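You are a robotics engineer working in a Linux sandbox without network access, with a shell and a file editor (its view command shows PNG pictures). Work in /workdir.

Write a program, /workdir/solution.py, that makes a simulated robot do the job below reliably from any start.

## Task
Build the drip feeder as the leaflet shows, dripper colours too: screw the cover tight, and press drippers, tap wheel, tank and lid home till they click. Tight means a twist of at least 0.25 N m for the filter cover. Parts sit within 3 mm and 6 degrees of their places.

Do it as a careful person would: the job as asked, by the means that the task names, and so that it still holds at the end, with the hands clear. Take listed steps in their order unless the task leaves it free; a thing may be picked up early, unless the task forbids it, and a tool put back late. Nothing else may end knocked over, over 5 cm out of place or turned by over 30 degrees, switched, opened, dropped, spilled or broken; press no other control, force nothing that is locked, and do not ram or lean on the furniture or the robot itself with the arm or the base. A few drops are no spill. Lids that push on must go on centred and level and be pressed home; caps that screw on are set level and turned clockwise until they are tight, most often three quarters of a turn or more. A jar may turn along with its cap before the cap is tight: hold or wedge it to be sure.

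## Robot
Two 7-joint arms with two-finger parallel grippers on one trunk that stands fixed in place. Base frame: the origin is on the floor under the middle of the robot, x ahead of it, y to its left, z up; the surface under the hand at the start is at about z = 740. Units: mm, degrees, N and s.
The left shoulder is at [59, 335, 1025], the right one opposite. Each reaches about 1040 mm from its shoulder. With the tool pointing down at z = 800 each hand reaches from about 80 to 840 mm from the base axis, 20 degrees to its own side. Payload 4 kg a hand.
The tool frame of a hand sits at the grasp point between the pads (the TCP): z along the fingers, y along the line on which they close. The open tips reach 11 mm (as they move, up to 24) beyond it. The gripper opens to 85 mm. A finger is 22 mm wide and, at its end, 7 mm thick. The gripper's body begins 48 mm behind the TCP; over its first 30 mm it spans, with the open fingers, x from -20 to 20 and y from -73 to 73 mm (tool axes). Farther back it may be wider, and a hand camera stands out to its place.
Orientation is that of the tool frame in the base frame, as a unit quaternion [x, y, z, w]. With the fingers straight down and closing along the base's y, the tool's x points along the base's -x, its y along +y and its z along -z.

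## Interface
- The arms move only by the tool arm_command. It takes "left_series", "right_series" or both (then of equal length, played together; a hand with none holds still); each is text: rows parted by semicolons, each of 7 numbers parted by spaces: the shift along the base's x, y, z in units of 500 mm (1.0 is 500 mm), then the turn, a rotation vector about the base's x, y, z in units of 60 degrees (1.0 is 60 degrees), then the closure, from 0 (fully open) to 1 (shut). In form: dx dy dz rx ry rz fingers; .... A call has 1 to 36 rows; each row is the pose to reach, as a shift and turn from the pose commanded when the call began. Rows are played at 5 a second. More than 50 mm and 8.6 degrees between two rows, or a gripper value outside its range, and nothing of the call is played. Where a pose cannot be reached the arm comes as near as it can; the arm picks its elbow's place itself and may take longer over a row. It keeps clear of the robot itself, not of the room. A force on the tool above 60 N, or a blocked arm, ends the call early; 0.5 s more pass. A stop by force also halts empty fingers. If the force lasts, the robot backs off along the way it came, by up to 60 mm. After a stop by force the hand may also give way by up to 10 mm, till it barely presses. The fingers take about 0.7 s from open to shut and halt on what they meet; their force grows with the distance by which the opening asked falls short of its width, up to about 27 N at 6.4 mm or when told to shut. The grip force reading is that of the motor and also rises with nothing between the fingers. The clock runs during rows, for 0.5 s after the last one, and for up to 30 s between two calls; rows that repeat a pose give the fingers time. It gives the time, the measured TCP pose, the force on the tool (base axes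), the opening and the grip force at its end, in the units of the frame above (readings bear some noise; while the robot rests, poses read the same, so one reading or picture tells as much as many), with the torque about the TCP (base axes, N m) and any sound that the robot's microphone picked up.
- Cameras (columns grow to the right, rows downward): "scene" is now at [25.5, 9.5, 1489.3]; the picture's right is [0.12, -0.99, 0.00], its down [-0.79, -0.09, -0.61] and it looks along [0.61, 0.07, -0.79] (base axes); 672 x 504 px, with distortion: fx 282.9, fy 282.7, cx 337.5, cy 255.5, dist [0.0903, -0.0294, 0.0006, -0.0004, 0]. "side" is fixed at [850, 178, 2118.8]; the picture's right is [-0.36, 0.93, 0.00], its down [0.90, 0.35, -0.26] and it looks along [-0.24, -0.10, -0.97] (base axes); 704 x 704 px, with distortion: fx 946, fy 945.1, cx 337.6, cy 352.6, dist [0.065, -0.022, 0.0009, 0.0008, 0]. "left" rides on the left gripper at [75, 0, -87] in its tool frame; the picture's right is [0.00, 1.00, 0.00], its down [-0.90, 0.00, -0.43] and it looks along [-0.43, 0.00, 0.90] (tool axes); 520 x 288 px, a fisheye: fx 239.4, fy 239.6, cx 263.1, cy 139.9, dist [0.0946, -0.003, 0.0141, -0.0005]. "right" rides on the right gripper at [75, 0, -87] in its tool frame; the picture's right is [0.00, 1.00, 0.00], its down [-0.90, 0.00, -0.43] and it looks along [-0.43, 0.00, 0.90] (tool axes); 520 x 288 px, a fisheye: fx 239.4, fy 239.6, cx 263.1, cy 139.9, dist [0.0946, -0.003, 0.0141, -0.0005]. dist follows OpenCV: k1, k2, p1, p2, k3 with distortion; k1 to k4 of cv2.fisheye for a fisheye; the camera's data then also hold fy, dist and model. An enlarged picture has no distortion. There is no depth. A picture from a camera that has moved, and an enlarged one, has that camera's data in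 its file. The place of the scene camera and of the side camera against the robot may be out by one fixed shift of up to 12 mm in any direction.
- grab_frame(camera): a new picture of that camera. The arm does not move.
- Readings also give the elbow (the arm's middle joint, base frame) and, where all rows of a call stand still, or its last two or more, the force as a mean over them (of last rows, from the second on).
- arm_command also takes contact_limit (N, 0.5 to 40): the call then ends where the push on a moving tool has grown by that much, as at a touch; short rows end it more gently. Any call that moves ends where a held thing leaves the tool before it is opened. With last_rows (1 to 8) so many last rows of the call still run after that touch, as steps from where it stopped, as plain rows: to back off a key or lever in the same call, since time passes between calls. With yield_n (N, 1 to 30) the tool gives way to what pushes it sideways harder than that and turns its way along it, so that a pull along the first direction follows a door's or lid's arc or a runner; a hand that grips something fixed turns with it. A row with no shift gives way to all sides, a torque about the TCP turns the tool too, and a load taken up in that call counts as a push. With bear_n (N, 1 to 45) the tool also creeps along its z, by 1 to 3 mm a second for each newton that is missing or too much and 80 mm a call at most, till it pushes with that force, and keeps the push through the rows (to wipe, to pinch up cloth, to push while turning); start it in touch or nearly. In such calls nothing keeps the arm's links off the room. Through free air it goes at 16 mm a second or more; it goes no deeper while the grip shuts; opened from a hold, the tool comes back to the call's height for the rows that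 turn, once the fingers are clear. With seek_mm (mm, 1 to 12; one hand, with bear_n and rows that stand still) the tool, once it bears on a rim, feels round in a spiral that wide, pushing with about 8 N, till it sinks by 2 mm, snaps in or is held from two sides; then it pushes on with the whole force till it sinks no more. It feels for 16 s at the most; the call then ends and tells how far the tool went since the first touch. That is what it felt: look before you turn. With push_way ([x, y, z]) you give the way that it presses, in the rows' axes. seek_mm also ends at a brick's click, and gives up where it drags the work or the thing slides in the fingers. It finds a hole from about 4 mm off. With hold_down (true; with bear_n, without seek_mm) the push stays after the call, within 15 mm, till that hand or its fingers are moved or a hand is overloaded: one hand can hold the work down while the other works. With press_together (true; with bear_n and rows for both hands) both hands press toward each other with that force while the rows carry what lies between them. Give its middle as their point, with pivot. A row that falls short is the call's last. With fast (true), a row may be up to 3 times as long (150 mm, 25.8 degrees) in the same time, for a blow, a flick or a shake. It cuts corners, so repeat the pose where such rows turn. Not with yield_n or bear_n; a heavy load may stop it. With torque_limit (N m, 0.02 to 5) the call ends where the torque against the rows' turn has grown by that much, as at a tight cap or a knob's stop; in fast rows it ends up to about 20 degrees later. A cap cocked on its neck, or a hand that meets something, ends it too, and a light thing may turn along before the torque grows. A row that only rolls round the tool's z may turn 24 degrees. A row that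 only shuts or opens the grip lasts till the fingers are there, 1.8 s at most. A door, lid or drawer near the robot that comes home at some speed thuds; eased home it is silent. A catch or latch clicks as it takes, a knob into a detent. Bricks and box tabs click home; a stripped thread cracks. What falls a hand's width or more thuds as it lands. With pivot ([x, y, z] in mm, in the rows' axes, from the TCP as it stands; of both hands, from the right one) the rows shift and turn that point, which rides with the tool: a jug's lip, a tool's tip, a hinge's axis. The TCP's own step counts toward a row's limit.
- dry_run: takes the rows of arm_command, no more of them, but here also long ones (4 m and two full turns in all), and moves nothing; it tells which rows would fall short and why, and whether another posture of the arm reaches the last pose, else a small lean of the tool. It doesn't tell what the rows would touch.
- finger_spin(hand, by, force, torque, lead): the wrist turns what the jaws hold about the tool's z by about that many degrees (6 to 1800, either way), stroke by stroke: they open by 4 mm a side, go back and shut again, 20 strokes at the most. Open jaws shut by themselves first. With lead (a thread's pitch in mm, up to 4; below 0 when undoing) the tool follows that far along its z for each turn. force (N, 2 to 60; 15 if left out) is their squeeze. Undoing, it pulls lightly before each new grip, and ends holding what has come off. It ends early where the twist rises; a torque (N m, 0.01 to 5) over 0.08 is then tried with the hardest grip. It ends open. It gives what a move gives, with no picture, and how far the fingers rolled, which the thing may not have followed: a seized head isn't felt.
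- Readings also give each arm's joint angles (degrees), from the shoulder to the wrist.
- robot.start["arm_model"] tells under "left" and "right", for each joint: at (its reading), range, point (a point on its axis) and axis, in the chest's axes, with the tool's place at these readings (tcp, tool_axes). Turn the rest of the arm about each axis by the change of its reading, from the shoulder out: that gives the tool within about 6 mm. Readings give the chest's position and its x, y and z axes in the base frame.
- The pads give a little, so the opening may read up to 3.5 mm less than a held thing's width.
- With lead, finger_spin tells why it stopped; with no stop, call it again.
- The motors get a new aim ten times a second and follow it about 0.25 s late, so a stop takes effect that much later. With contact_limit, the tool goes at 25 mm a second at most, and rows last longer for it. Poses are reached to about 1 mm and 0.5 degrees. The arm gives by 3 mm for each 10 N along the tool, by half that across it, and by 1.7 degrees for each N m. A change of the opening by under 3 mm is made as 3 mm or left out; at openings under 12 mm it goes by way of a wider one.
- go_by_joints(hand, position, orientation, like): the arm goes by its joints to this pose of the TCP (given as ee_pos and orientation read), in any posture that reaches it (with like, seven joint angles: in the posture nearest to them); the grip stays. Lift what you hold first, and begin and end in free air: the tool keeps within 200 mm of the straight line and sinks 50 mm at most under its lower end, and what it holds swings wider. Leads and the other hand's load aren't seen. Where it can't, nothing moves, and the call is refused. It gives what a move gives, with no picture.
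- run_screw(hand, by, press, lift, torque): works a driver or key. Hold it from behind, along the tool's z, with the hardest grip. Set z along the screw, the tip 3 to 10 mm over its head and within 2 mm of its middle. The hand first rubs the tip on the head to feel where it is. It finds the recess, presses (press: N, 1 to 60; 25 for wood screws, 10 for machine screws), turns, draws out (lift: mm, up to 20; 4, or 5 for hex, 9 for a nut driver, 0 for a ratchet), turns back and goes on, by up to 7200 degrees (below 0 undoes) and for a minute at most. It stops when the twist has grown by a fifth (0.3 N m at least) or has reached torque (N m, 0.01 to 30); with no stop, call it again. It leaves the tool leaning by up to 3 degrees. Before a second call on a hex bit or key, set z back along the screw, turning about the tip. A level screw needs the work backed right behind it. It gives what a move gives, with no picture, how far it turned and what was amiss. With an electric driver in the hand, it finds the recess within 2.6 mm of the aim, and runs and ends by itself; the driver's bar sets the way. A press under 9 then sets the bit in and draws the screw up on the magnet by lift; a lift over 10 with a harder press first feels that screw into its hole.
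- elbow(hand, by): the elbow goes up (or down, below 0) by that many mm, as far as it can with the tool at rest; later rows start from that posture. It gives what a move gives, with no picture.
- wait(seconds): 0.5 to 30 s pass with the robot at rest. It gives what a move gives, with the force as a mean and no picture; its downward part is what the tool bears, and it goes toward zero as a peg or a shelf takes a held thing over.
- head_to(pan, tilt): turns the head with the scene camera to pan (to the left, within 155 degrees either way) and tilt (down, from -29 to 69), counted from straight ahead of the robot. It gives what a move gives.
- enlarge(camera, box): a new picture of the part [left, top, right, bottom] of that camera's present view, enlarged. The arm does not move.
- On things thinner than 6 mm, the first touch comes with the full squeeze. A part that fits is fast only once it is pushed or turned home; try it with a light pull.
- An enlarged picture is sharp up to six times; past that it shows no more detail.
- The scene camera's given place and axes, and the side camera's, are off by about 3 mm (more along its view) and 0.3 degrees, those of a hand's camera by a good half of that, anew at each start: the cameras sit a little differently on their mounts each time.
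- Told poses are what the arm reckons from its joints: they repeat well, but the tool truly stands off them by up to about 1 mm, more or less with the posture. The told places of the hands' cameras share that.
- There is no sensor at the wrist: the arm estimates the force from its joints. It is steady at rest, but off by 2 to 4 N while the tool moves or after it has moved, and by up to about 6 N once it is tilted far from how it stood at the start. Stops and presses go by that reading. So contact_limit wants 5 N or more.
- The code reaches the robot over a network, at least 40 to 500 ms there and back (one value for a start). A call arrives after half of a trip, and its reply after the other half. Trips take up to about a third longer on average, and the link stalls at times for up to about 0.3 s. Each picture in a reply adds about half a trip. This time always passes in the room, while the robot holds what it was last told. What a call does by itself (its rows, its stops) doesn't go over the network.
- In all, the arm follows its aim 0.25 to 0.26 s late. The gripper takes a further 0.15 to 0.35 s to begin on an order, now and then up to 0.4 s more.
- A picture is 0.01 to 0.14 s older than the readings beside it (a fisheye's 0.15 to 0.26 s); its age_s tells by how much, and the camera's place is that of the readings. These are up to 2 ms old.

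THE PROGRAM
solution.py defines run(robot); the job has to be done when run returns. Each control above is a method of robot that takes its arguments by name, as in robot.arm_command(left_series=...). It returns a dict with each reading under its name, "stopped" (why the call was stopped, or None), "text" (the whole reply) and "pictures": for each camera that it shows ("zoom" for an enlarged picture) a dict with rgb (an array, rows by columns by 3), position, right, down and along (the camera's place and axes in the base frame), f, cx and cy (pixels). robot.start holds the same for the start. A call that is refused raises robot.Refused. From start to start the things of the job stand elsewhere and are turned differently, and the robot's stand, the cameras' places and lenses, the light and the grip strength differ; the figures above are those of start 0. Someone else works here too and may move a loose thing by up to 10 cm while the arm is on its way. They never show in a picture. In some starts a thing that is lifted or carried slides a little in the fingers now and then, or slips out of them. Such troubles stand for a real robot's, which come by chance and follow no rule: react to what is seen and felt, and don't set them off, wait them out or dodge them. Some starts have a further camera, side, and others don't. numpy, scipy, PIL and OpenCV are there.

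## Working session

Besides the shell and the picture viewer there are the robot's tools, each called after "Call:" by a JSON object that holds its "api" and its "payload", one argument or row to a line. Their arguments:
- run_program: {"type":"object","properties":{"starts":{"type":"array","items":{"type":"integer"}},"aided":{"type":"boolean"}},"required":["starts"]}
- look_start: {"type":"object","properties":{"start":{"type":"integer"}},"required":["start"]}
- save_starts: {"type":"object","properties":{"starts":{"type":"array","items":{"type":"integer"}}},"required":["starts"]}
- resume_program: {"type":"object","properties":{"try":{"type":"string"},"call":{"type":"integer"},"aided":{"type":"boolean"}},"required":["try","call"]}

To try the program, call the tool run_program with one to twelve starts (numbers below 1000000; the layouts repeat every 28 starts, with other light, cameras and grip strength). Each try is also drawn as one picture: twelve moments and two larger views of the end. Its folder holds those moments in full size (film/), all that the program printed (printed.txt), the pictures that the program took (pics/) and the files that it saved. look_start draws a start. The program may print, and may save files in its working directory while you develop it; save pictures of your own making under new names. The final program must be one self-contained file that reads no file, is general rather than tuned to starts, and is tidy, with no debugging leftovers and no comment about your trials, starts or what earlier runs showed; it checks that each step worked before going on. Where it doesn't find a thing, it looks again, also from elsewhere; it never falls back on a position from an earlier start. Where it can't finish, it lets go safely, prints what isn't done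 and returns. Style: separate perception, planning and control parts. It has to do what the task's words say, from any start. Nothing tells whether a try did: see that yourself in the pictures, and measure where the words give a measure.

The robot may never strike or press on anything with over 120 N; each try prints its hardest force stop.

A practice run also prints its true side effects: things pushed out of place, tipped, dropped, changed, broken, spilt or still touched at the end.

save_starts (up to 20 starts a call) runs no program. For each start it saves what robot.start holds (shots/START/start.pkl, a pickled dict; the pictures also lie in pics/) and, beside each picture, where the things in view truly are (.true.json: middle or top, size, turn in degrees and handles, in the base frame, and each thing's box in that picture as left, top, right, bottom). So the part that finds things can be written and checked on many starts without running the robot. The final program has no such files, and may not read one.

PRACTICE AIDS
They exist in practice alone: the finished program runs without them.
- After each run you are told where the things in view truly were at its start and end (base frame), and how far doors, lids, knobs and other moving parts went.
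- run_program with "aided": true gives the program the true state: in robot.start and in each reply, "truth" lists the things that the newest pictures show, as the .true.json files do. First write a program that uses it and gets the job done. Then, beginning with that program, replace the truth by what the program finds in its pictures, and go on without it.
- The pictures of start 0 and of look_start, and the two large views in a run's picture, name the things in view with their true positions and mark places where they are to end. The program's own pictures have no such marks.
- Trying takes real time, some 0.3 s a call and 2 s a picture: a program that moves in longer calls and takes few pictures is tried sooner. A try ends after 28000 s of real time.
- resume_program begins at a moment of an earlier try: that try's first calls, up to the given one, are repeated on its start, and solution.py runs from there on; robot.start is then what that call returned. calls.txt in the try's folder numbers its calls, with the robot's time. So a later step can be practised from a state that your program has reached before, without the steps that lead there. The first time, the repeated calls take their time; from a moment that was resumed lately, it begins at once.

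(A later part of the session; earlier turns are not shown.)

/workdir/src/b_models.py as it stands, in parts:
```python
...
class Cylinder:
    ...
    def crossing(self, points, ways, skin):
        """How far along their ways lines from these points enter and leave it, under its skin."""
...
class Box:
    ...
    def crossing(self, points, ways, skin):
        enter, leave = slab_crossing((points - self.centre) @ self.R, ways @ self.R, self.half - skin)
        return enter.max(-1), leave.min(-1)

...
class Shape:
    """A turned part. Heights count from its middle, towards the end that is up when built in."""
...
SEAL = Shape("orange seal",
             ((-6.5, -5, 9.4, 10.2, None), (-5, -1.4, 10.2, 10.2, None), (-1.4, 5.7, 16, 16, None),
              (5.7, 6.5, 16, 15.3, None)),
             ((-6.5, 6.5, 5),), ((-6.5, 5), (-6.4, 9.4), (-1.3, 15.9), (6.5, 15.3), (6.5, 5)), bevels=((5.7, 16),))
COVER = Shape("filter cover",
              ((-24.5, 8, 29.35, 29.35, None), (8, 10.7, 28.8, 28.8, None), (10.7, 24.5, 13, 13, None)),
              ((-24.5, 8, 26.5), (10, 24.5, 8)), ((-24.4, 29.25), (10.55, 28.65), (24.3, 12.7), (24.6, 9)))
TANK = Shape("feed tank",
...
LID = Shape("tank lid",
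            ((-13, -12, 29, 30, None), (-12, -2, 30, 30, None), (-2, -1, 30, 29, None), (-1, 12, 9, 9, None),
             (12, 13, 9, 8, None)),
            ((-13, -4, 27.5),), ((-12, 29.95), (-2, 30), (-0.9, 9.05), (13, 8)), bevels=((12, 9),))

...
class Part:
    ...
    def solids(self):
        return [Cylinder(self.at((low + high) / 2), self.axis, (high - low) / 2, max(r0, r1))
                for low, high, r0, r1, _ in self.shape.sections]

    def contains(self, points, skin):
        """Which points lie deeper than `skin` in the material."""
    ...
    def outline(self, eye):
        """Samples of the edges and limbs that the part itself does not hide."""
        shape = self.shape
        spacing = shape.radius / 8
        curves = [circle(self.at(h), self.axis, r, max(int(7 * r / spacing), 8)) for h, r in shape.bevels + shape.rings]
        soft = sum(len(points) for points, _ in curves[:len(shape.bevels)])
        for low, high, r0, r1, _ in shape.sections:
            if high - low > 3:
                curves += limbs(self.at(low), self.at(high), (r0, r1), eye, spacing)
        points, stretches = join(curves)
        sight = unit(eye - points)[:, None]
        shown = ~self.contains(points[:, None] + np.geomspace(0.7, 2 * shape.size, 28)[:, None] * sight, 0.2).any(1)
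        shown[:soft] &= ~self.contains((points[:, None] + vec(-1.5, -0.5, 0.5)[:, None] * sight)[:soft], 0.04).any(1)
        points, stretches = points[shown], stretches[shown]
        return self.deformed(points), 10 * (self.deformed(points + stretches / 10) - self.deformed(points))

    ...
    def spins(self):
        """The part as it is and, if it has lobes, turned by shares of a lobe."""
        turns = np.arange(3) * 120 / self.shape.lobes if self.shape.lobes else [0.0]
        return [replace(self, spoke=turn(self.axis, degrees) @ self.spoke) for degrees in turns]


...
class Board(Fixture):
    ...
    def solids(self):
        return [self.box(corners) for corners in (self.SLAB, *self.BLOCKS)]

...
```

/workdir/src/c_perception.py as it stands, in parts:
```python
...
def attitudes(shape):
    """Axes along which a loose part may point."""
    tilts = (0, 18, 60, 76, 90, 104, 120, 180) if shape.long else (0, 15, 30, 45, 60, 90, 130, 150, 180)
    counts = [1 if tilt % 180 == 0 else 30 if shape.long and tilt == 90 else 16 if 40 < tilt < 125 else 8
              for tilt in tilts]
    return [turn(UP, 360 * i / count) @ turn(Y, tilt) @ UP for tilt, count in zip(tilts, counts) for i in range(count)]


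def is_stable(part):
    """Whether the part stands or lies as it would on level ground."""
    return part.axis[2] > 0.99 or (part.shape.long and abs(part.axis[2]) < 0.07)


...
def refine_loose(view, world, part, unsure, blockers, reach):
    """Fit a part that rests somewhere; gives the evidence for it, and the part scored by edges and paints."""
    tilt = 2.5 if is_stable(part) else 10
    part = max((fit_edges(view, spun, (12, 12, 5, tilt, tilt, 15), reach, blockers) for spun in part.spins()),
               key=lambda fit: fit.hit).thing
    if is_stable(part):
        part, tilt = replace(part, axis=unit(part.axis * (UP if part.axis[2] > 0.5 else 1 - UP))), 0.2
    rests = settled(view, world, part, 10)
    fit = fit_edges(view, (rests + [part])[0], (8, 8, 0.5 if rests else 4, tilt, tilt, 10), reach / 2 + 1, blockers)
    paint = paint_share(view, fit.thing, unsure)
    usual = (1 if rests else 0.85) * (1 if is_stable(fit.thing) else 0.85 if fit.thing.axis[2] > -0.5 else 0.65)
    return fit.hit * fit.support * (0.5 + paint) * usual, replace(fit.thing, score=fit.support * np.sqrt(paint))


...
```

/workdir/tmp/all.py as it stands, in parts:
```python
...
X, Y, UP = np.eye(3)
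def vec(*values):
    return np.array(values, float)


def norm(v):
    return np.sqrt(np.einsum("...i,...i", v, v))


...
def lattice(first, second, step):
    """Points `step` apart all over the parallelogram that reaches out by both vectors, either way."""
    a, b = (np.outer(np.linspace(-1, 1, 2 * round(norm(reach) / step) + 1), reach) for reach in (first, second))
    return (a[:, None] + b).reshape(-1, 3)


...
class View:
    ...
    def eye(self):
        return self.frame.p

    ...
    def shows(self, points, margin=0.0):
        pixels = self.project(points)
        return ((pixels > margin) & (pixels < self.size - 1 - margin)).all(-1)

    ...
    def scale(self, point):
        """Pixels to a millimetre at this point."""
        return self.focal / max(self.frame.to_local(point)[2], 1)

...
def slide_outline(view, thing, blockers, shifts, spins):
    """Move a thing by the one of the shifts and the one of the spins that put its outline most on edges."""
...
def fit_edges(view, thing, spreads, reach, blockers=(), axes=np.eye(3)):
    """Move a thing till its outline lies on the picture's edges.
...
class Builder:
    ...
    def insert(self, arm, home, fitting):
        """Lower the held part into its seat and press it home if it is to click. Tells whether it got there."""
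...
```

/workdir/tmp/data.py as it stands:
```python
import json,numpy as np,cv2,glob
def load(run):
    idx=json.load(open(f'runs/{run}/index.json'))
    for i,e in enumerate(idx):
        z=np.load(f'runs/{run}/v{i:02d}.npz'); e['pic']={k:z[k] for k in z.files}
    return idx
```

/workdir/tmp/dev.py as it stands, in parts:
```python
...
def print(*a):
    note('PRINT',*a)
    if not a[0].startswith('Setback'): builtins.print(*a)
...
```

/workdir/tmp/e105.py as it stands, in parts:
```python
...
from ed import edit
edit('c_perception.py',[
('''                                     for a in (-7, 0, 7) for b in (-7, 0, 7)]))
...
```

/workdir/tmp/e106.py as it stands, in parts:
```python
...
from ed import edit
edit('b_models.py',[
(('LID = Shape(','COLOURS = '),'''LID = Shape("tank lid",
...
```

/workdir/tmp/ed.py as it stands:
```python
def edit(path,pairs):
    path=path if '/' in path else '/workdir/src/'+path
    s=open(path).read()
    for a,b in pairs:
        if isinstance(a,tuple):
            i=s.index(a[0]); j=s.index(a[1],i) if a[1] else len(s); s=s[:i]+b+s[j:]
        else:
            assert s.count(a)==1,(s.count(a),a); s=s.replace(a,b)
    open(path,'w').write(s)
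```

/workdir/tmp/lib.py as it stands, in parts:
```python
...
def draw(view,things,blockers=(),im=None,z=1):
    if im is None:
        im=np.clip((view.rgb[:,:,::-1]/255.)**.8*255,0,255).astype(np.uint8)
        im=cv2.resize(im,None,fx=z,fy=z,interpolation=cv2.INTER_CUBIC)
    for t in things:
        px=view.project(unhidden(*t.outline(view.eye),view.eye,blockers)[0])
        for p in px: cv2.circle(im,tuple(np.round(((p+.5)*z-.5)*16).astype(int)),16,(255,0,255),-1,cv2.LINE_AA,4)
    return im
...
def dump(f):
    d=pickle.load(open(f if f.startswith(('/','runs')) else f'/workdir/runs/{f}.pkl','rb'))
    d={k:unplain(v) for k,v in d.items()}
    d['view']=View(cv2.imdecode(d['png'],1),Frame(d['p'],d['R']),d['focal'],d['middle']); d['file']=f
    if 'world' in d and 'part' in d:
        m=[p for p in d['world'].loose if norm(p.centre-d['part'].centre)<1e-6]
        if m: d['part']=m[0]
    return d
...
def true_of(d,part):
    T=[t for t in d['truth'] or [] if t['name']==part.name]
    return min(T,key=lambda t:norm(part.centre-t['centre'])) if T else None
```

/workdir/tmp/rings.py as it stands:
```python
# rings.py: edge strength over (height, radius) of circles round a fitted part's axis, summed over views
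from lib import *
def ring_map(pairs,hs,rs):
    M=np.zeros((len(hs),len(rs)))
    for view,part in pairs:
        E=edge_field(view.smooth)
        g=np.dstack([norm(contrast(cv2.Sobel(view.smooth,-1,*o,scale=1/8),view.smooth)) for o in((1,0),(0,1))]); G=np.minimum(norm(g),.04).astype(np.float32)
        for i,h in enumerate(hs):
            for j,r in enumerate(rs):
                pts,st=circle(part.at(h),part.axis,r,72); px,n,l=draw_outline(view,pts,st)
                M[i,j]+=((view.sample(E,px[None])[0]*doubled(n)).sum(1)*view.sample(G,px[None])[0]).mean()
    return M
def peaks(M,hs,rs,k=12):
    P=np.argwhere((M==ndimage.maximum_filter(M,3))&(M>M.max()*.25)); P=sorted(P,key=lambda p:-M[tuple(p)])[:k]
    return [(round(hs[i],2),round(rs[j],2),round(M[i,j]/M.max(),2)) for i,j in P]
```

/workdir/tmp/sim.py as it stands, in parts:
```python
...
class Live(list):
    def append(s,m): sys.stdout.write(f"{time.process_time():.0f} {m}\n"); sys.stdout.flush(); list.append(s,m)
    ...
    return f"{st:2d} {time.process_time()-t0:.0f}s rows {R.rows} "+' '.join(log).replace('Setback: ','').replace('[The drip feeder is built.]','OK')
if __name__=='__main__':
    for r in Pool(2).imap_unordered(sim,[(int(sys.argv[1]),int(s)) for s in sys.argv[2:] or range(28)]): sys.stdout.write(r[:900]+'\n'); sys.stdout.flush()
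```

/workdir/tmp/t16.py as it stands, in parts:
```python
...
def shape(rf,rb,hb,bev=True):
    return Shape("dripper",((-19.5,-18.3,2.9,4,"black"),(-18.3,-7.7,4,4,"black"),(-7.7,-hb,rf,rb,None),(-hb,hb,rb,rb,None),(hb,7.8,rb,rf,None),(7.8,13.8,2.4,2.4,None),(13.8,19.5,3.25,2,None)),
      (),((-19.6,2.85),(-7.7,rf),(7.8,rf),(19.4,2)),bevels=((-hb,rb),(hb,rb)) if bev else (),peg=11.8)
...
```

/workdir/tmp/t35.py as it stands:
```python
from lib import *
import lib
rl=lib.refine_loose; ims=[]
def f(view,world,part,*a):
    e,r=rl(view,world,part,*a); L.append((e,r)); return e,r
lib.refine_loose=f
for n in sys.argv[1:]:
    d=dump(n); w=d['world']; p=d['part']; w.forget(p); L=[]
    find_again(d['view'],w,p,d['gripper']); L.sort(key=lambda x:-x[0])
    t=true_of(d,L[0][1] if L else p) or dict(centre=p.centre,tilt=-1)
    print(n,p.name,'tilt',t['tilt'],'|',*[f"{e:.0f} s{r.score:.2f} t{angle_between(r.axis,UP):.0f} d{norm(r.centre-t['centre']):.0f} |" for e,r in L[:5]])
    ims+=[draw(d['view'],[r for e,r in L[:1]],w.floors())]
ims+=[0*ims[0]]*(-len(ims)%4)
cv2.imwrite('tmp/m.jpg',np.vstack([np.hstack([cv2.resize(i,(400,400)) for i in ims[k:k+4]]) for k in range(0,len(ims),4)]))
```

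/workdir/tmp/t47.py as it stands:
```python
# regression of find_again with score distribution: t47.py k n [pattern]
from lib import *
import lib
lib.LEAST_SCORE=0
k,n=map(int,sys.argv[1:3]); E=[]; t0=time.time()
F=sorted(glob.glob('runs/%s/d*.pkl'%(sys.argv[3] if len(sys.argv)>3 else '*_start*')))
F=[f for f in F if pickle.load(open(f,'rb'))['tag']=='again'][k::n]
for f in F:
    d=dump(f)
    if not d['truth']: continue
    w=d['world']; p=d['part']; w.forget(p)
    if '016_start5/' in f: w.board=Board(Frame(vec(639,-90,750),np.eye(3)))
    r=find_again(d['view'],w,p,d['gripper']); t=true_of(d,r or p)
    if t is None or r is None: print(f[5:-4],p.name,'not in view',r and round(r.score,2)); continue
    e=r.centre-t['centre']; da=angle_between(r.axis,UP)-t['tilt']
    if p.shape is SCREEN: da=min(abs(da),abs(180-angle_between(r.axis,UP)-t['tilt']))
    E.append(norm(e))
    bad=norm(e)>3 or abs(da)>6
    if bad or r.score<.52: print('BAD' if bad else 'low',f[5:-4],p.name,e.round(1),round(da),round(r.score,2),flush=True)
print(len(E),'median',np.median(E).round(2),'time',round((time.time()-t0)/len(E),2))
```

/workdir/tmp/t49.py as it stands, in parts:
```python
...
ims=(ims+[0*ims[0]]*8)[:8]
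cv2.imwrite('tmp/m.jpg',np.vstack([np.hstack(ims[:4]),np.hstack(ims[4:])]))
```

```bash
cd /workdir && export OMP_NUM_THREADS=1 OPENBLAS_NUM_THREADS=1 && cat > tmp/t51.py <<'EOF'
from lib import *
L=[]
for f in sorted(glob.glob('runs/019_start*/d*.pkl')):
    d=pickle.load(open(f,'rb'))
    if d['tag'] not in('held','again') or d['part'][1]!=sys.argv[1]: continue
    d=dump(f); t=true_of(d,d['part'])
    if t and t['tilt']>60 and d['view'].shows(vec(*t['centre'])) and (d['tag']=='again' or len(sys.argv)>2): L.append((f,t['tilt'],d))
print([(f[9:-4],t) for f,t,d in L]); L=L[::max(len(L)//12,1)][:12]
ims=[cv2.putText(cv2.resize(draw(d['view'],[]),(400,400)),f'{f[9:-4]} {t}',(4,20),0,.6,(0,255,255),2) for f,t,d in L]
ims+=[0*ims[0]]*(-len(ims)%4)
cv2.imwrite('tmp/m.jpg',np.vstack([np.hstack(ims[k:k+4]) for k in range(0,len(ims),4)]))
EOF
python3 tmp/t51.py "filter cover"; cp tmp/m.jpg tmp/m1.jpg; python3 tmp/t51.py "orange seal"; cp tmp/m.jpg tmp/m2.jpg; python3 tmp/t51.py "tank lid"; python3 -c "
import cv2,numpy as np
cv2.imwrite('tmp/m2.jpg',np.vstack([cv2.imread('tmp/m2.jpg')[:400],cv2.imread('tmp/m.jpg')[:800]]))"
```

```text
[('start0/d100', 180), ('start0/d114', 180), ('start0/d116', 180), ('start0/d119', 180), ('start0/d120', 180), ('start0/d135', 137), ('start0/d149', 180), ('start0/d151', 180), ('start0/d160', 180), ('start0/d162', 180), ('start0/d163', 180), ('start0/d164', 90), ('start0/d165', 90), ('start12/d093', 137), ('start12/d119', 137), ('start12/d121', 137), ('start12/d124', 137), ('start12/d125', 137), ('start12/d139', 180), ('start12/d141', 180), ('start12/d150', 137), ('start12/d153', 137), ('start12/d165', 137), ('start12/d167', 137), ('start12/d168', 180), ('start12/d169', 180), ('start12/d170', 180), ('start12/d175', 180), ('start12/d176', 180),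 ('start12/d177', 180), ('start12/d178', 180), ('start12/d179', 180), ('start12/d180', 90), ('start13/d094', 137), ('start13/d108', 180), ('start13/d110', 180), ('start13/d124', 180), ('start13/d126', 180), ('start13/d153', 180), ('start13/d155', 180), ('start13/d170', 180), ('start13/d172', 180), ('start13/d186', 180), ('start13/d188', 180), ('start13/d202', 180), ('start13/d204', 180), ('start13/d218', 180), ('start13/d220', 180), ('start13/d234', 180), ('start13/d236', 180), ('start13/d250', 180), ('start13/d252', 180), ('start13/d253', 180), ('start4/d086', 180), ('start4/d100', 180), ('start4/d102', 180), ('start4/d105', 180), ('start4/d106', 180), ('start4/d107', 90), ('start4/d108', 90)]
[('start0/d087', 90), ('start12/d076', 180), ('start12/d077', 180), ('start8/d076', 180), ('start8/d077', 180), ('start8/d078', 90), ('start8/d079', 90), ('start8/d080', 90)]
[('start0/d192', 180), ('start0/d193', 180), ('start0/d194', 180), ('start0/d195', 180), ('start0/d196', 180), ('start0/d197', 180), ('start0/d198', 180), ('start0/d199', 180), ('start0/d200', 180), ('start0/d201', 180), ('start0/d202', 180), ('start0/d203', 180), ('start0/d204', 180), ('start0/d205', 180), ('start0/d206', 180), ('start0/d207', 180), ('start0/d208', 180), ('start0/d209', 180), ('start0/d210', 147), ('start0/d211', 147), ('start0/d213', 147), ('start0/d216', 147), ('start4/d132', 147), ('start4/d133', 147), ('start4/d134', 147), ('start4/d135', 147), ('start4/d136', 147), ('start7/d114', 180), ('start7/d115', 180), ('start7/d116', 180), ('start7/d117', 180), ('start7/d119', 180), ('start7/d120', 180), ('start7/d121', 180), ('start7/d122', 180), ('start7/d123', 180), ('start7/d125', 180), ('start7/d126', 180), ('start7/d127', 180), ('start7/d128', 180), ('start7/d129', 180), ('start7/d130', 180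), ('start7/d131', 180), ('start7/d132', 180), ('start7/d133', 180), ('start7/d135', 180), ('start7/d136', 180), ('start7/d137', 180), ('start7/d138', 180), ('start7/d139', 147), ('start7/d140', 147), ('start8/d117', 147), ('start8/d118', 147)]
```

View /workdir/tmp/m1.jpg

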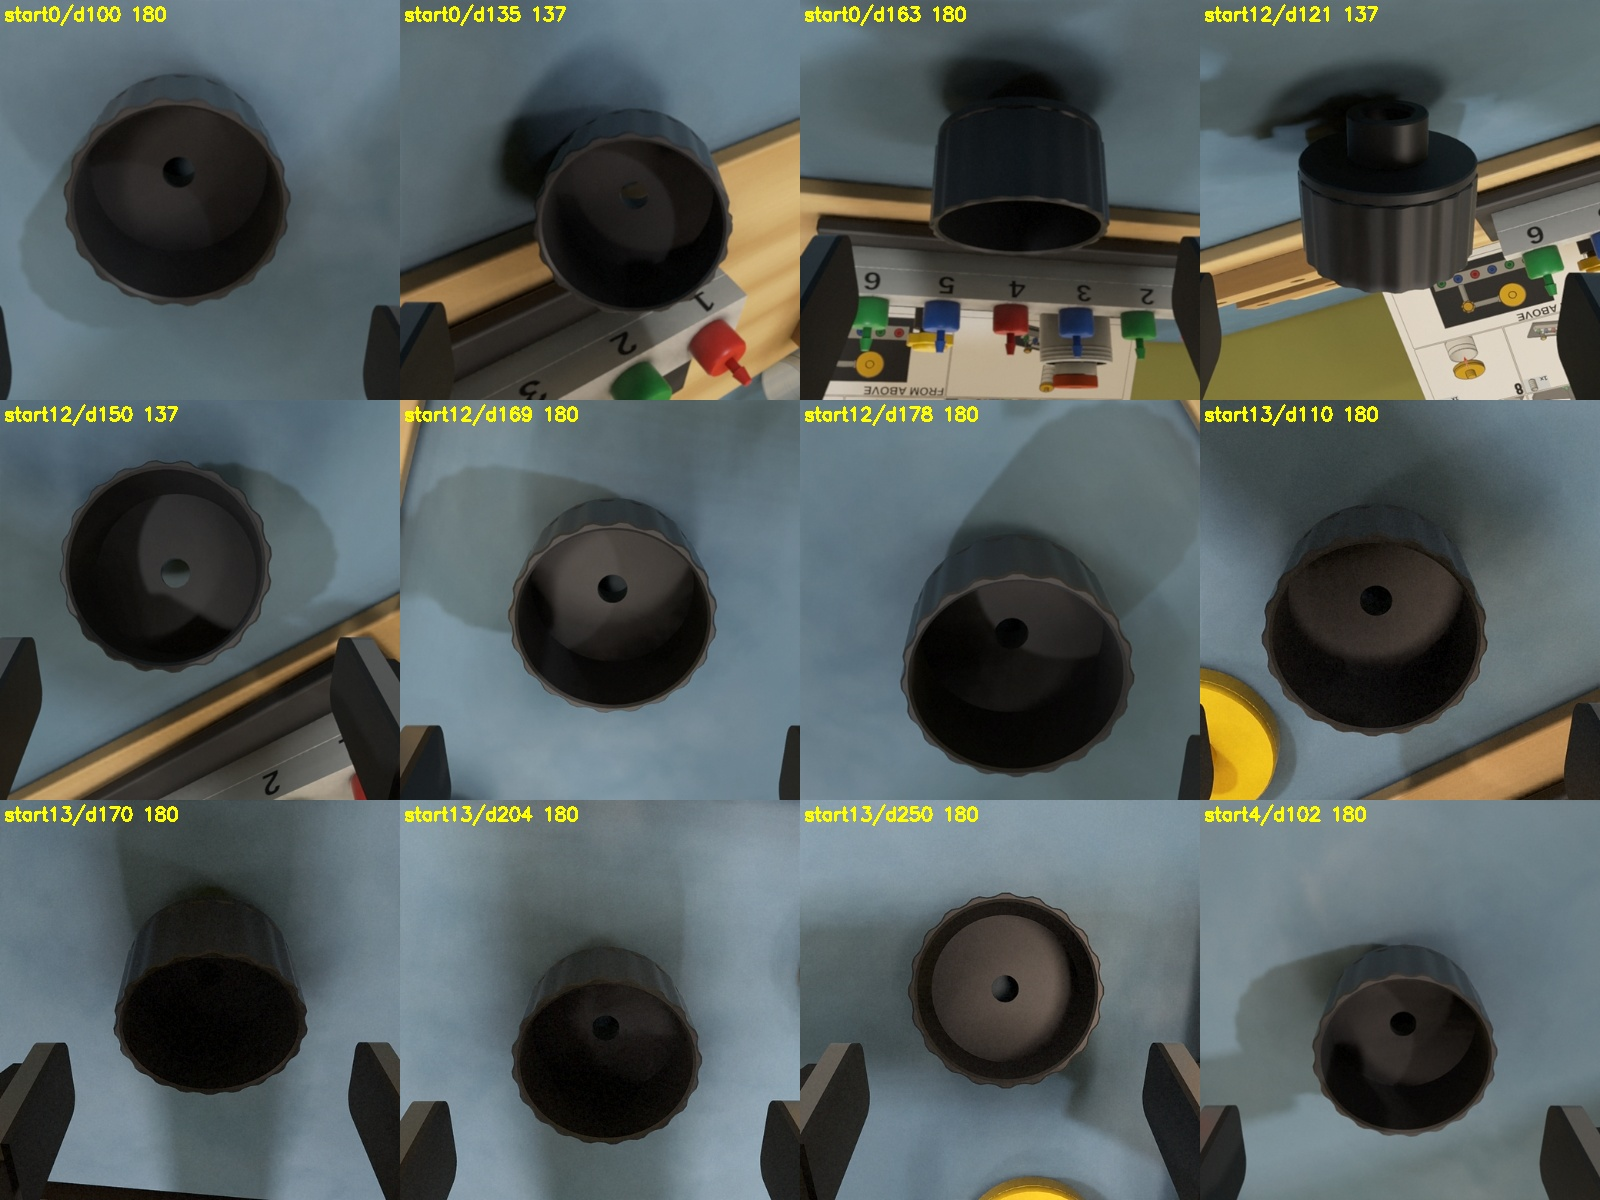

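View /workdir/tmp/m2.jpg

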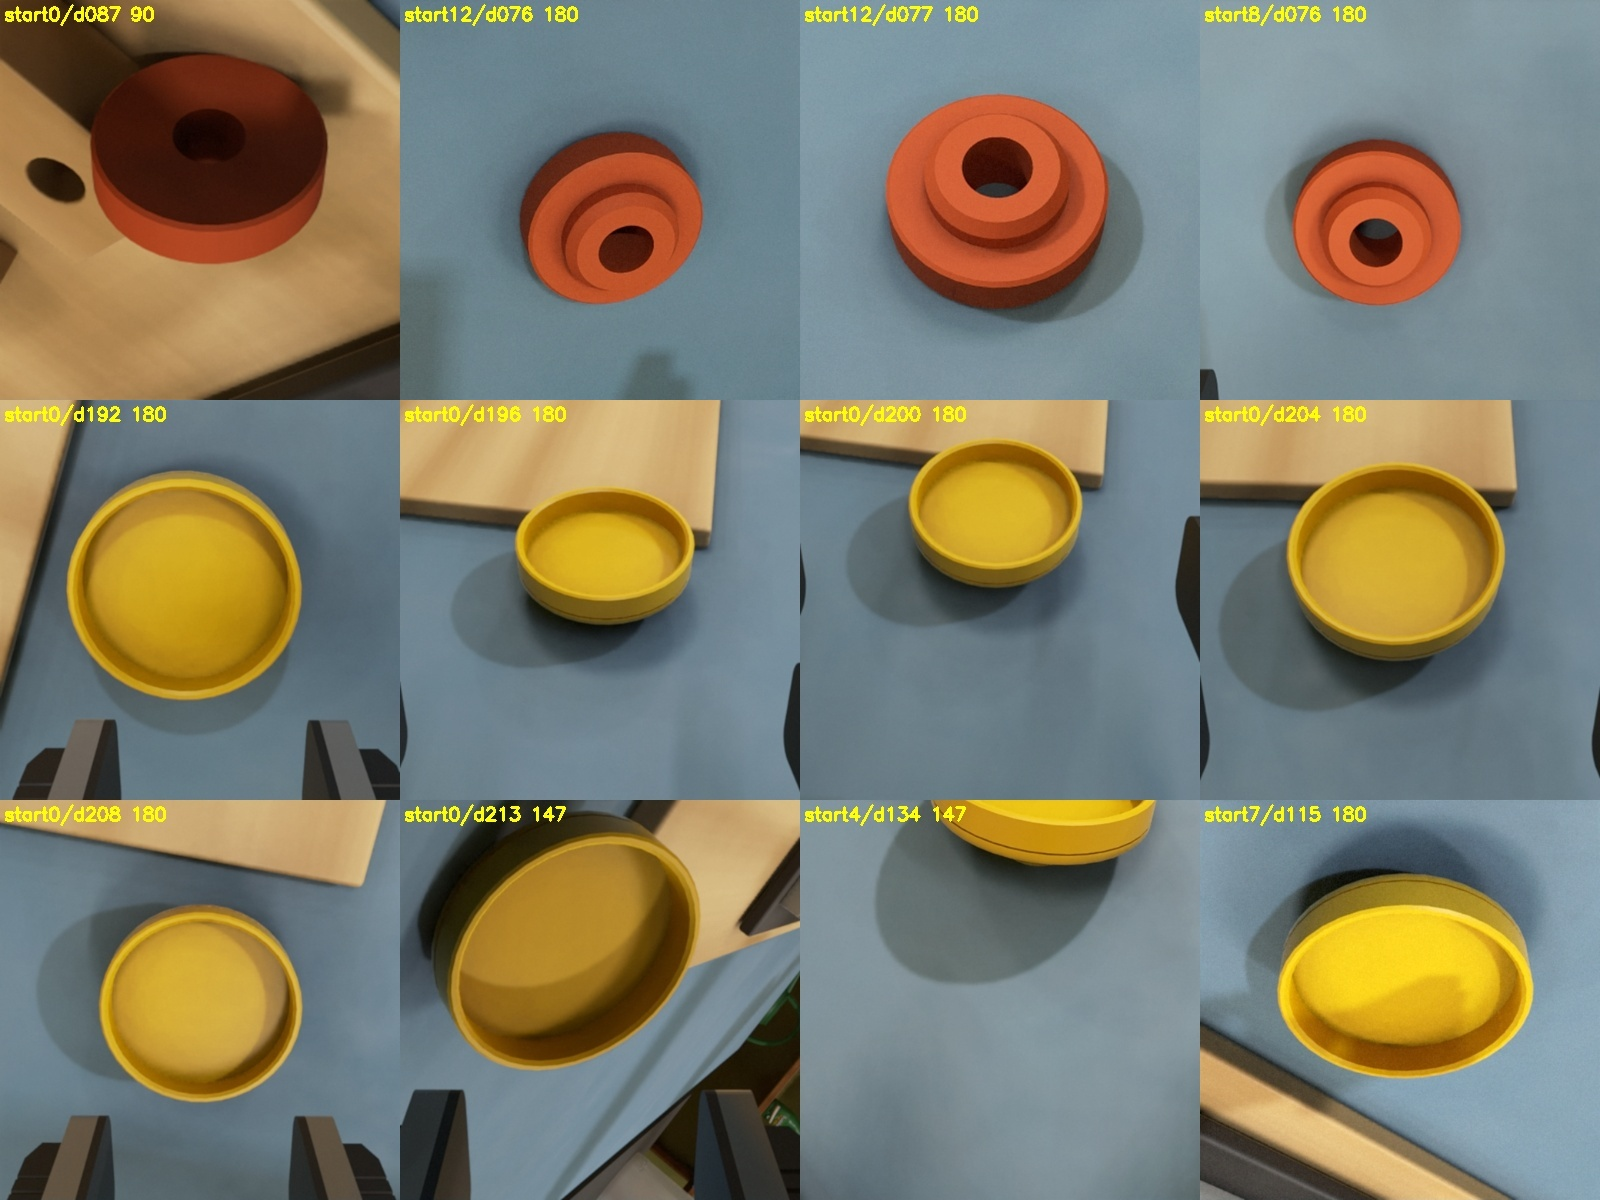

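```bash
cd /workdir && export OMP_NUM_THREADS=1 OPENBLAS_NUM_THREADS=1 && cat > tmp/t52.py <<'EOF'
from rings import *
def load(name,tilts=(0,180),n=14):
    V={t:[] for t in tilts}
    for f in sorted(glob.glob('runs/01[89]_start*/d*.pkl')):
        d=pickle.load(open(f,'rb'))
        if d['tag']!='again' or d['part'][1]!=name: continue
        d=dump(f); p=d['part']; t=true_of(d,p)
        if t is None or t['tilt'] not in tilts or norm(p.centre-t['centre'])>15: continue
        V[t['tilt']].append((d['view'],replace(p,centre=vec(*t['centre']),axis=UP*(1 if t['tilt']==0 else -1)),d['gripper']))
    return {t:v[::max(len(v)//n,1)] for t,v in V.items()}
def place(V,s):
    out=[]
    for v,p,g in V:
        p=replace(p,shape=s)
        best=max((fit_edges(v,slide_outline(v,q,g.solids(),lattice(3*X,3*Y,.5),np.eye(3)[None]),(1,1,.3,0,0,5),v.scale(p.centre),g.solids()) for q in p.spins()),key=lambda f:f.hit)
        out.append((v,best.thing,g,best))
    return out
def sheet(P):
    ims=[cv2.resize(draw(v,[p],g.solids()),(500,500)) for v,p,g,_ in P[::max(len(P)//6,1)][:6]]; ims=(ims+[0*ims[0]]*6)[:6]
    cv2.imwrite('tmp/m.jpg',np.vstack([np.hstack(ims[:3]),np.hstack(ims[3:])]))
def show(P,*boxes):
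    print(len(P),'hit',np.mean([f.hit for *_,f in P]).round(),'sup',np.mean([f.support for *_,f in P]).round(2))
    for hs,rs in boxes:
        hs,rs=np.arange(*hs,.5),np.arange(*rs,.2)
        M=ring_map([x[:2] for x in P],hs,rs); print([tuple(map(float,x)) for x in peaks(M,hs,rs,7)])
if __name__=='__main__':
    V=load('filter cover')
    s=Shape("filter cover",((-24.5, 8, 29.9, 29.9, None), (8, 10.7, 28.8, 28.8, None), (10.7, 24.5, 13, 13, None)),
              ((-24.5, 6.5, 27), (10, 24.5, 8)), ((-24.4, 29.25), (-24.5,27),(6.5,27),(6.5,5),(10.55, 28.65), (24.3, 12.7), (24.6, 9)))
    s=replace(s,sections=COVER.sections)
    P=place(V[180],s); show(P,((-27,-21),(25,31.5)),((0,13),(24,30)),((0,14),(3,8))); sheet(P)
    V=load('tank lid')
    s=replace(LID,rings=LID.rings+((-13,27.5),(-4,27.5)))
    P=place(V[180],s); show(P,((-15,-10),(26,31.5)),((-8,0),(25,31.5)))
    V=load('orange seal')
    P=place(V[180],SEAL); show(P,((-8,1),(3,12)),((-4,8),(14,17)))
EOF
python3 tmp/t52.py
```

```text
14 hit 305.0 sup 0.56
[(-24.5, 27.0, 1.0), (-25.5, 27.8, 0.9), (-24.5, 29.0, 0.82)]
[(9.0, 28.8, 1.0), (7.0, 27.6, 0.9), (4.5, 29.6, 0.86), (5.5, 29.6, 0.85), (0.5, 29.8, 0.68), (0.0, 24.0, 0.46), (8.5, 25.2, 0.38)]
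[(5.0, 4.8, 1.0)]
22 hit 321.0 sup 0.64
[(-12.5, 30.2, 1.0), (-12.0, 27.4, 0.9), (-13.0, 28.4, 0.85), (-10.5, 29.0, 0.65), (-13.5, 27.2, 0.58)]
[(-0.5, 29.0, 1.0), (-1.0, 29.6, 0.99), (-5.0, 30.4, 0.85), (-3.0, 27.8, 0.8), (-4.5, 26.2, 0.75), (-5.5, 25.0, 0.74), (-8.0, 30.8, 0.72)]
4 hit 191.0 sup 0.77
[(-7.0, 5.0, 1.0), (-7.0, 8.8, 0.78), (-5.0, 10.4, 0.67), (-3.0, 11.0, 0.57), (-8.0, 11.8, 0.37), (-2.0, 9.2, 0.27), (-3.0, 7.0, 0.26)]
[(-1.0, 16.0, 1.0), (6.5, 16.0, 0.59), (5.0, 16.4, 0.59), (2.5, 14.6, 0.32), (4.0, 14.0, 0.29)]
```

View /workdir/tmp/m.jpg

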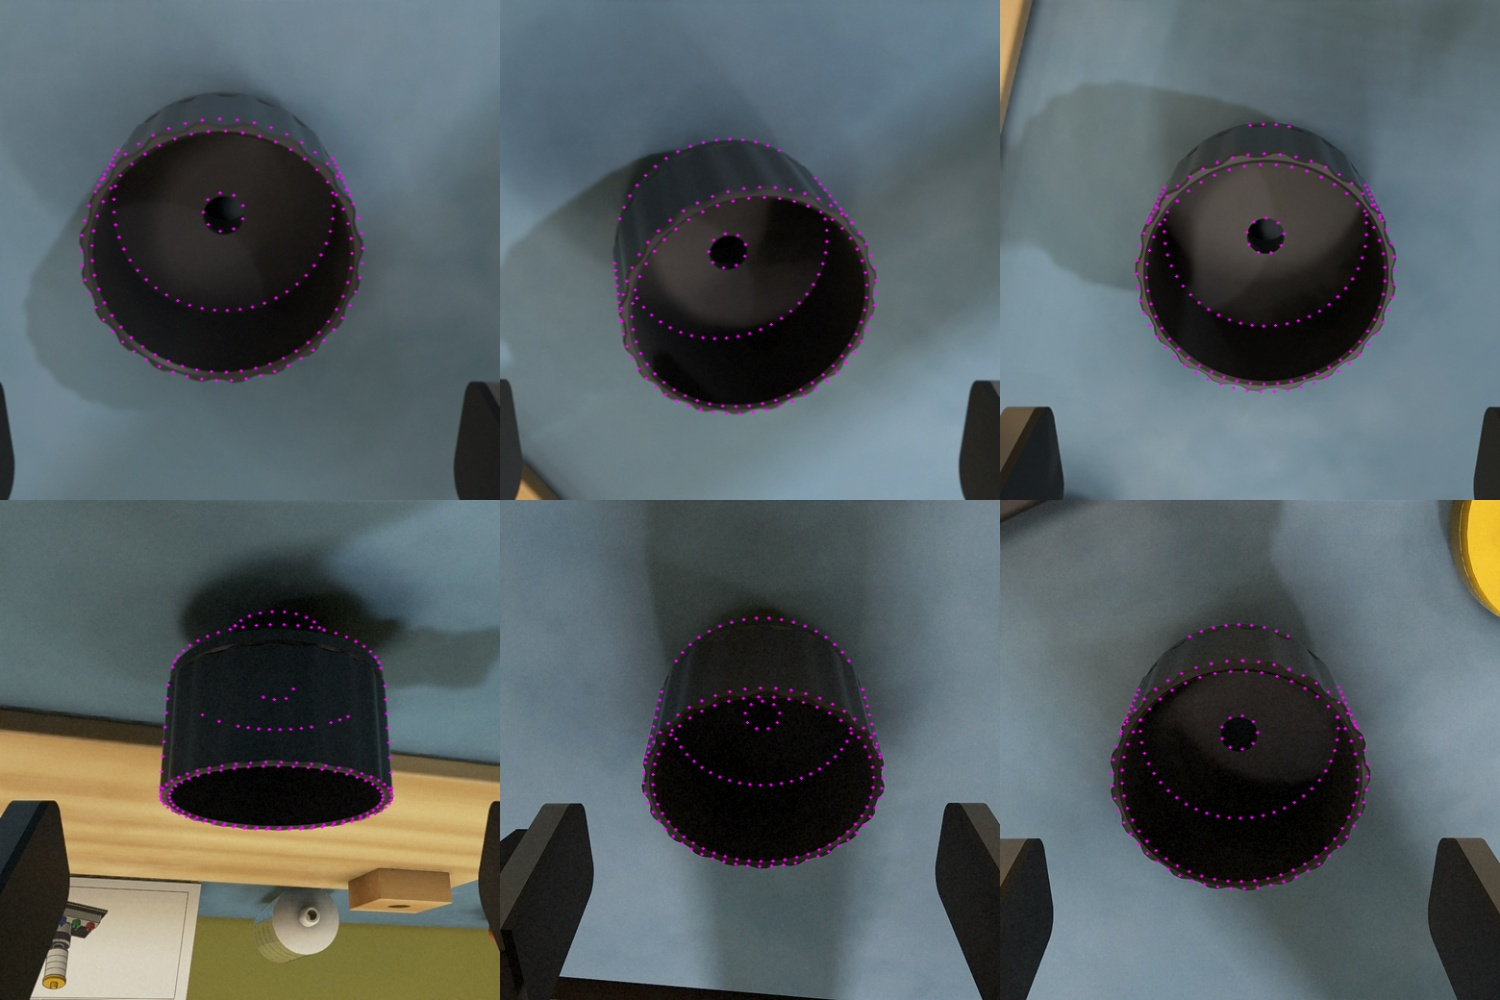

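```bash
cd /workdir && export OMP_NUM_THREADS=1 OPENBLAS_NUM_THREADS=1 && cat > tmp/e107.py <<'EOF'
import sys; sys.path.insert(0,'/workdir/tmp')
from ed import edit
edit('b_models.py',[
('''((-24.5, 8, 26.5), (10, 24.5, 8)), ((-24.4, 29.25), (10.55, 28.65), (24.3, 12.7), (24.6, 9)))''',
'''((-24.5, 5.5, 27), (10, 24.5, 8)),
              ((-24.4, 29.25), (-24.5, 27), (5.5, 27), (5.5, 4.8), (10.55, 28.65), (24.3, 12.7), (24.6, 9)),
              bevels=((8, 29.35),))'''),
('''((-13, -4, 27.5),), ((-12, 29.95), (-2, 30), (-0.9, 9.05), (13, 8)), bevels=((12, 9),))''',
'''((-13, -4, 27.4),), ((-12.4, 27.4), (-12, 29.95), (-4, 27.4), (-2, 30), (-0.9, 9.05), (13, 8)),
            bevels=((12, 9),))'''),
('''((-6.5, -5, 9.4, 10.2, None), (-5, -1.4, 10.2, 10.2, None),''','''((-6.5, -5, 8.9, 10.4, None), (-5, -1.4, 10.4, 10.4, None),'''),
('''((-6.5, 6.5, 5),), ((-6.5, 5), (-6.4, 9.4), (-1.3, 15.9), (6.5, 15.3), (6.5, 5)), bevels=((5.7, 16),))''',
'''((-6.5, 6.5, 5),), ((-6.5, 5), (-6.5, 8.9), (-5, 10.4), (-1.5, 10.5), (-1.1, 15.9), (6.5, 15.3), (6.5, 5)),
             bevels=((5.7, 16),))'''),
('''        shown = ~self.contains(points[:, None] + np.geomspace(0.7, 2 * shape.size, 28)[:, None] * sight, 0.2).any(1)
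''','''        _, wall = Cylinder(self.centre, self.axis, shape.half, shape.radius).crossing(points, sight[:, 0], 0.9)
        steps = np.c_[np.tile(np.geomspace(0.7, 2 * shape.size, 28), (len(points), 1)), np.maximum(wall, 0.7)]
        shown = ~self.contains(points[:, None] + steps[..., None] * sight, 0.2).any(1)
'''),
])
edit('c_perception.py',[
('''16 if 40 < tilt < 125 else 8''','''16 if 40 < tilt < 160 else 8'''),
('''    return part.axis[2] > 0.99 or (part.shape.long and abs(part.axis[2]) < 0.07)''',
'''    return part.axis[2] > 0.99 or (abs(part.axis[2]) < 0.07 if part.shape.long else part.axis[2] < -0.99)'''),
('''(UP if part.axis[2] > 0.5 else 1 - UP)''','''(UP if abs(part.axis[2]) > 0.5 else 1 - UP)'''),
('''    usual = (1 if rests else 0.85) * (1 if is_stable(fit.thing) else 0.85 if fit.thing.axis[2] > -0.5 else 0.65)
''','''    usual = 0.85 ** sum((not rests, not is_stable(fit.thing), fit.thing.axis[2] < -0.5))
'''),
])
EOF
python3 tmp/e107.py; (python3 tmp/t47.py 0 2 '019_*' > tmp/o0.txt 2>&1 & python3 tmp/t47.py 1 2 '019_*' > tmp/o1.txt 2>&1; wait); sort tmp/o0.txt tmp/o1.txt | sed 's/019_start//; s/filter //' | cut -c1-70 | paste - - 
```

```text
127 median 1.39 time 1.23	128 median 1.58 time 1.22
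BAD 0/d135 cover [-11.4 -10.3  11.5] -91 0.4	BAD 0/d149 cover [-0.8  0.4  2.2] -180 0.57
BAD 0/d211 tank lid [-1.8  0.1 -2.5] 33 0.5	BAD 0/d213 tank lid [-3.7  2.8  9.4] -122 0.27
BAD 0/d216 tank lid [-1.5 -4.4  0.6] -2 0.5	BAD 12/d093 cover [-9.2 -4.4 11.4] -92 0.4
BAD 12/d119 cover [ 1.2 -1.2 -1.6] -137 0.37	BAD 12/d121 cover [ 6.  -6.9  5.7] -54 0.44
BAD 12/d125 cover [ 7.8 -3.  11.2] -88 0.46	BAD 12/d153 cover [-8.   6.1 11.7] -90 0.51
BAD 12/d165 cover [-10.6  -2.4  11.3] -96 0.4	BAD 12/d167 cover [-6.6  2.4 11.6] -95 0.36
BAD 12/d168 cover [ 1.1 -3.5 -0.2] 0 0.5	BAD 12/d172 cover [  72.8 -314.8   14. ] -82 0.34
BAD 12/d173 cover [  66.2 -295.6   10.5] -37 0.49	BAD 12/d180 cover [276.1 -89.7 694.2] 1 0.26
BAD 12/d182 cover [ 381.3 -217.5  702.6] -51 0.42	BAD 12/d184 cover [ 378.4 -214.5  694.6] 4 0.39
BAD 12/d185 cover [ 369.8 -224.4  696.5] -7 0.44	BAD 12/d186 cover [ 372.1 -223.8  696. ] -6 0.45
BAD 12/d188 cover [ 383.1 -215.4  698.6] 11 0.48	BAD 13/d094 cover [-8.6 -7.9 11.7] -95 0.53
BAD 4/d007 tank lid [-4.2  1.8 -0.2] 0 0.53	BAD 4/d134 tank lid [ 8.3  2.3 15.6] -99 0.29
BAD 4/d135 tank lid [3.6 4.6 0.6] -1 0.46	BAD 4/d137 tank lid [5.9 2.3 2.2] 149 0.17
BAD 7/d116 tank lid [ 0.1 -0.1 14.6] -180 0.63	BAD 7/d122 tank lid [-5.1  3.3  4.2] -171 0.49
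BAD 7/d123 tank lid [-1.2 -0.1 14.5] -180 0.66	BAD 7/d127 tank lid [ 0.1  0.4 15.3] -180 0.64
BAD 7/d136 tank lid [ 0.1  0.5 15.7] -180 0.66	low 0/d100 cover [-1.6 -1.8 -0.4] 0 0.43
low 0/d114 cover [-1.2 -0.8 -1.1] 0 0.46	low 0/d116 cover [-1.4 -0.2 -0.8] 0 0.45
low 0/d119 cover [-1.6 -0.9 -0.2] 0 0.51	low 0/d120 cover [-1.5 -0.  -0.3] 0 0.39
low 0/d151 cover [-1.9 -0.5 -0.5] 0 0.44	low 0/d162 cover [-1.1 -1.9 -0.3] 0 0.5
low 0/d163 cover [-2.5 -0.5 -0.3] 0 0.4	low 0/d165 cover [-2.3 -1.1 -0.4] -1 0.52
low 12/d006 cover [-1.5 -0.   0.3] 0 0.48	low 12/d124 cover [-0.5  1.2  1. ] 0 0.5
low 12/d141 cover [-0.4  0.3 -0.4] 0 0.5	low 12/d170 cover [ 0.1 -1.  -0. ] 0 0.52
low 12/d175 cover [ 1.1 -1.7  0.2] 0 0.45	low 12/d176 cover [ 1.5 -2.5  0.1] 0 0.49
low 12/d179 cover [-0.4 -0.5  0.2] 0 0.44	low 13/d005 cover [-0.1 -1.   0.5] 0 0.46
low 4/d100 cover [-1.2 -1.4 -0.4] 0 0.46	low 4/d102 cover [-0.2 -1.6 -0.3] 0 0.45
low 4/d105 cover [-1.   0.3 -0.5] 0 0.49	low 4/d107 cover [ 0.3 -0.2 -0.3] 0 0.51
low 7/d121 tank lid [-0.8 -0.3 -0.2] 0 0.5	low 7/d140 tank lid [-0.1 -1.9  0. ] -2 0.52
low 8/d005 cover [1.3 1.3 0.4] 0 0.3	
```

```bash
cd /workdir && export OMP_NUM_THREADS=1 OPENBLAS_NUM_THREADS=1 && python3 tmp/t35.py 019_start0/d135 019_start0/d149 019_start12/d093 019_start12/d119 019_start12/d121 019_start12/d153 019_start13/d094 019_start7/d116 019_start7/d122 019_start0/d211 019_start0/d213 019_start8/d005
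```

```text
019_start0/d135 filter cover tilt 137 | 109 s0.40 t46 d19 | 107 s0.39 t44 d17 | 94 s0.37 t45 d19 | 94 s0.37 t45 d19 | 91 s0.35 t50 d19 |
019_start0/d149 filter cover tilt 180 | 272 s0.57 t0 d2 | 272 s0.57 t0 d2 | 272 s0.57 t0 d2 | 271 s0.57 t0 d2 | 271 s0.57 t0 d2 |
019_start12/d093 filter cover tilt 137 | 123 s0.40 t45 d15 | 120 s0.40 t45 d15 | 120 s0.40 t45 d15 | 119 s0.40 t43 d16 | 119 s0.40 t43 d16 |
019_start12/d119 filter cover tilt 137 | 105 s0.37 t0 d2 | 104 s0.36 t0 d2 | 104 s0.36 t0 d2 | 104 s0.36 t0 d2 | 103 s0.36 t0 d2 |
019_start12/d121 filter cover tilt 137 | 90 s0.44 t83 d11 | 88 s0.43 t83 d11 | 82 s0.37 t87 d16 | 77 s0.37 t84 d10 | 69 s0.34 t92 d20 |
019_start12/d153 filter cover tilt 137 | 181 s0.51 t47 d15 | 179 s0.50 t45 d16 | 179 s0.50 t47 d15 | 175 s0.50 t57 d15 | 174 s0.49 t45 d16 |
019_start13/d094 filter cover tilt 137 | 191 s0.53 t42 d17 | 180 s0.52 t41 d16 | 177 s0.52 t43 d17 | 171 s0.51 t44 d17 | 168 s0.51 t44 d17 |
019_start7/d116 tank lid tilt 180 | 198 s0.63 t0 d15 | 198 s0.63 t0 d15 | 198 s0.63 t0 d15 | 198 s0.63 t0 d15 | 83 s0.41 t13 d8 |
019_start7/d122 tank lid tilt 180 | 88 s0.49 t9 d7 | 73 s0.41 t0 d9 | 73 s0.41 t0 d9 | 66 s0.39 t0 d9 | 66 s0.39 t0 d9 |
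019_start0/d211 tank lid tilt 147 | 192 s0.50 t180 d3 | 191 s0.50 t180 d3 | 188 s0.49 t180 d3 | 188 s0.49 t180 d3 | 187 s0.49 t180 d3 |
019_start0/d213 tank lid tilt 147 | 34 s0.27 t25 d10 | 31 s0.24 t35 d20 | 31 s0.24 t35 d20 | 29 s0.29 t129 d31 | 28 s0.27 t20 d16 |
019_start8/d005 filter cover tilt 0 | 115 s0.30 t0 d2 | 115 s0.30 t0 d2 | 115 s0.30 t0 d2 | 112 s0.30 t0 d2 | 111 s0.30 t0 d2 |
```

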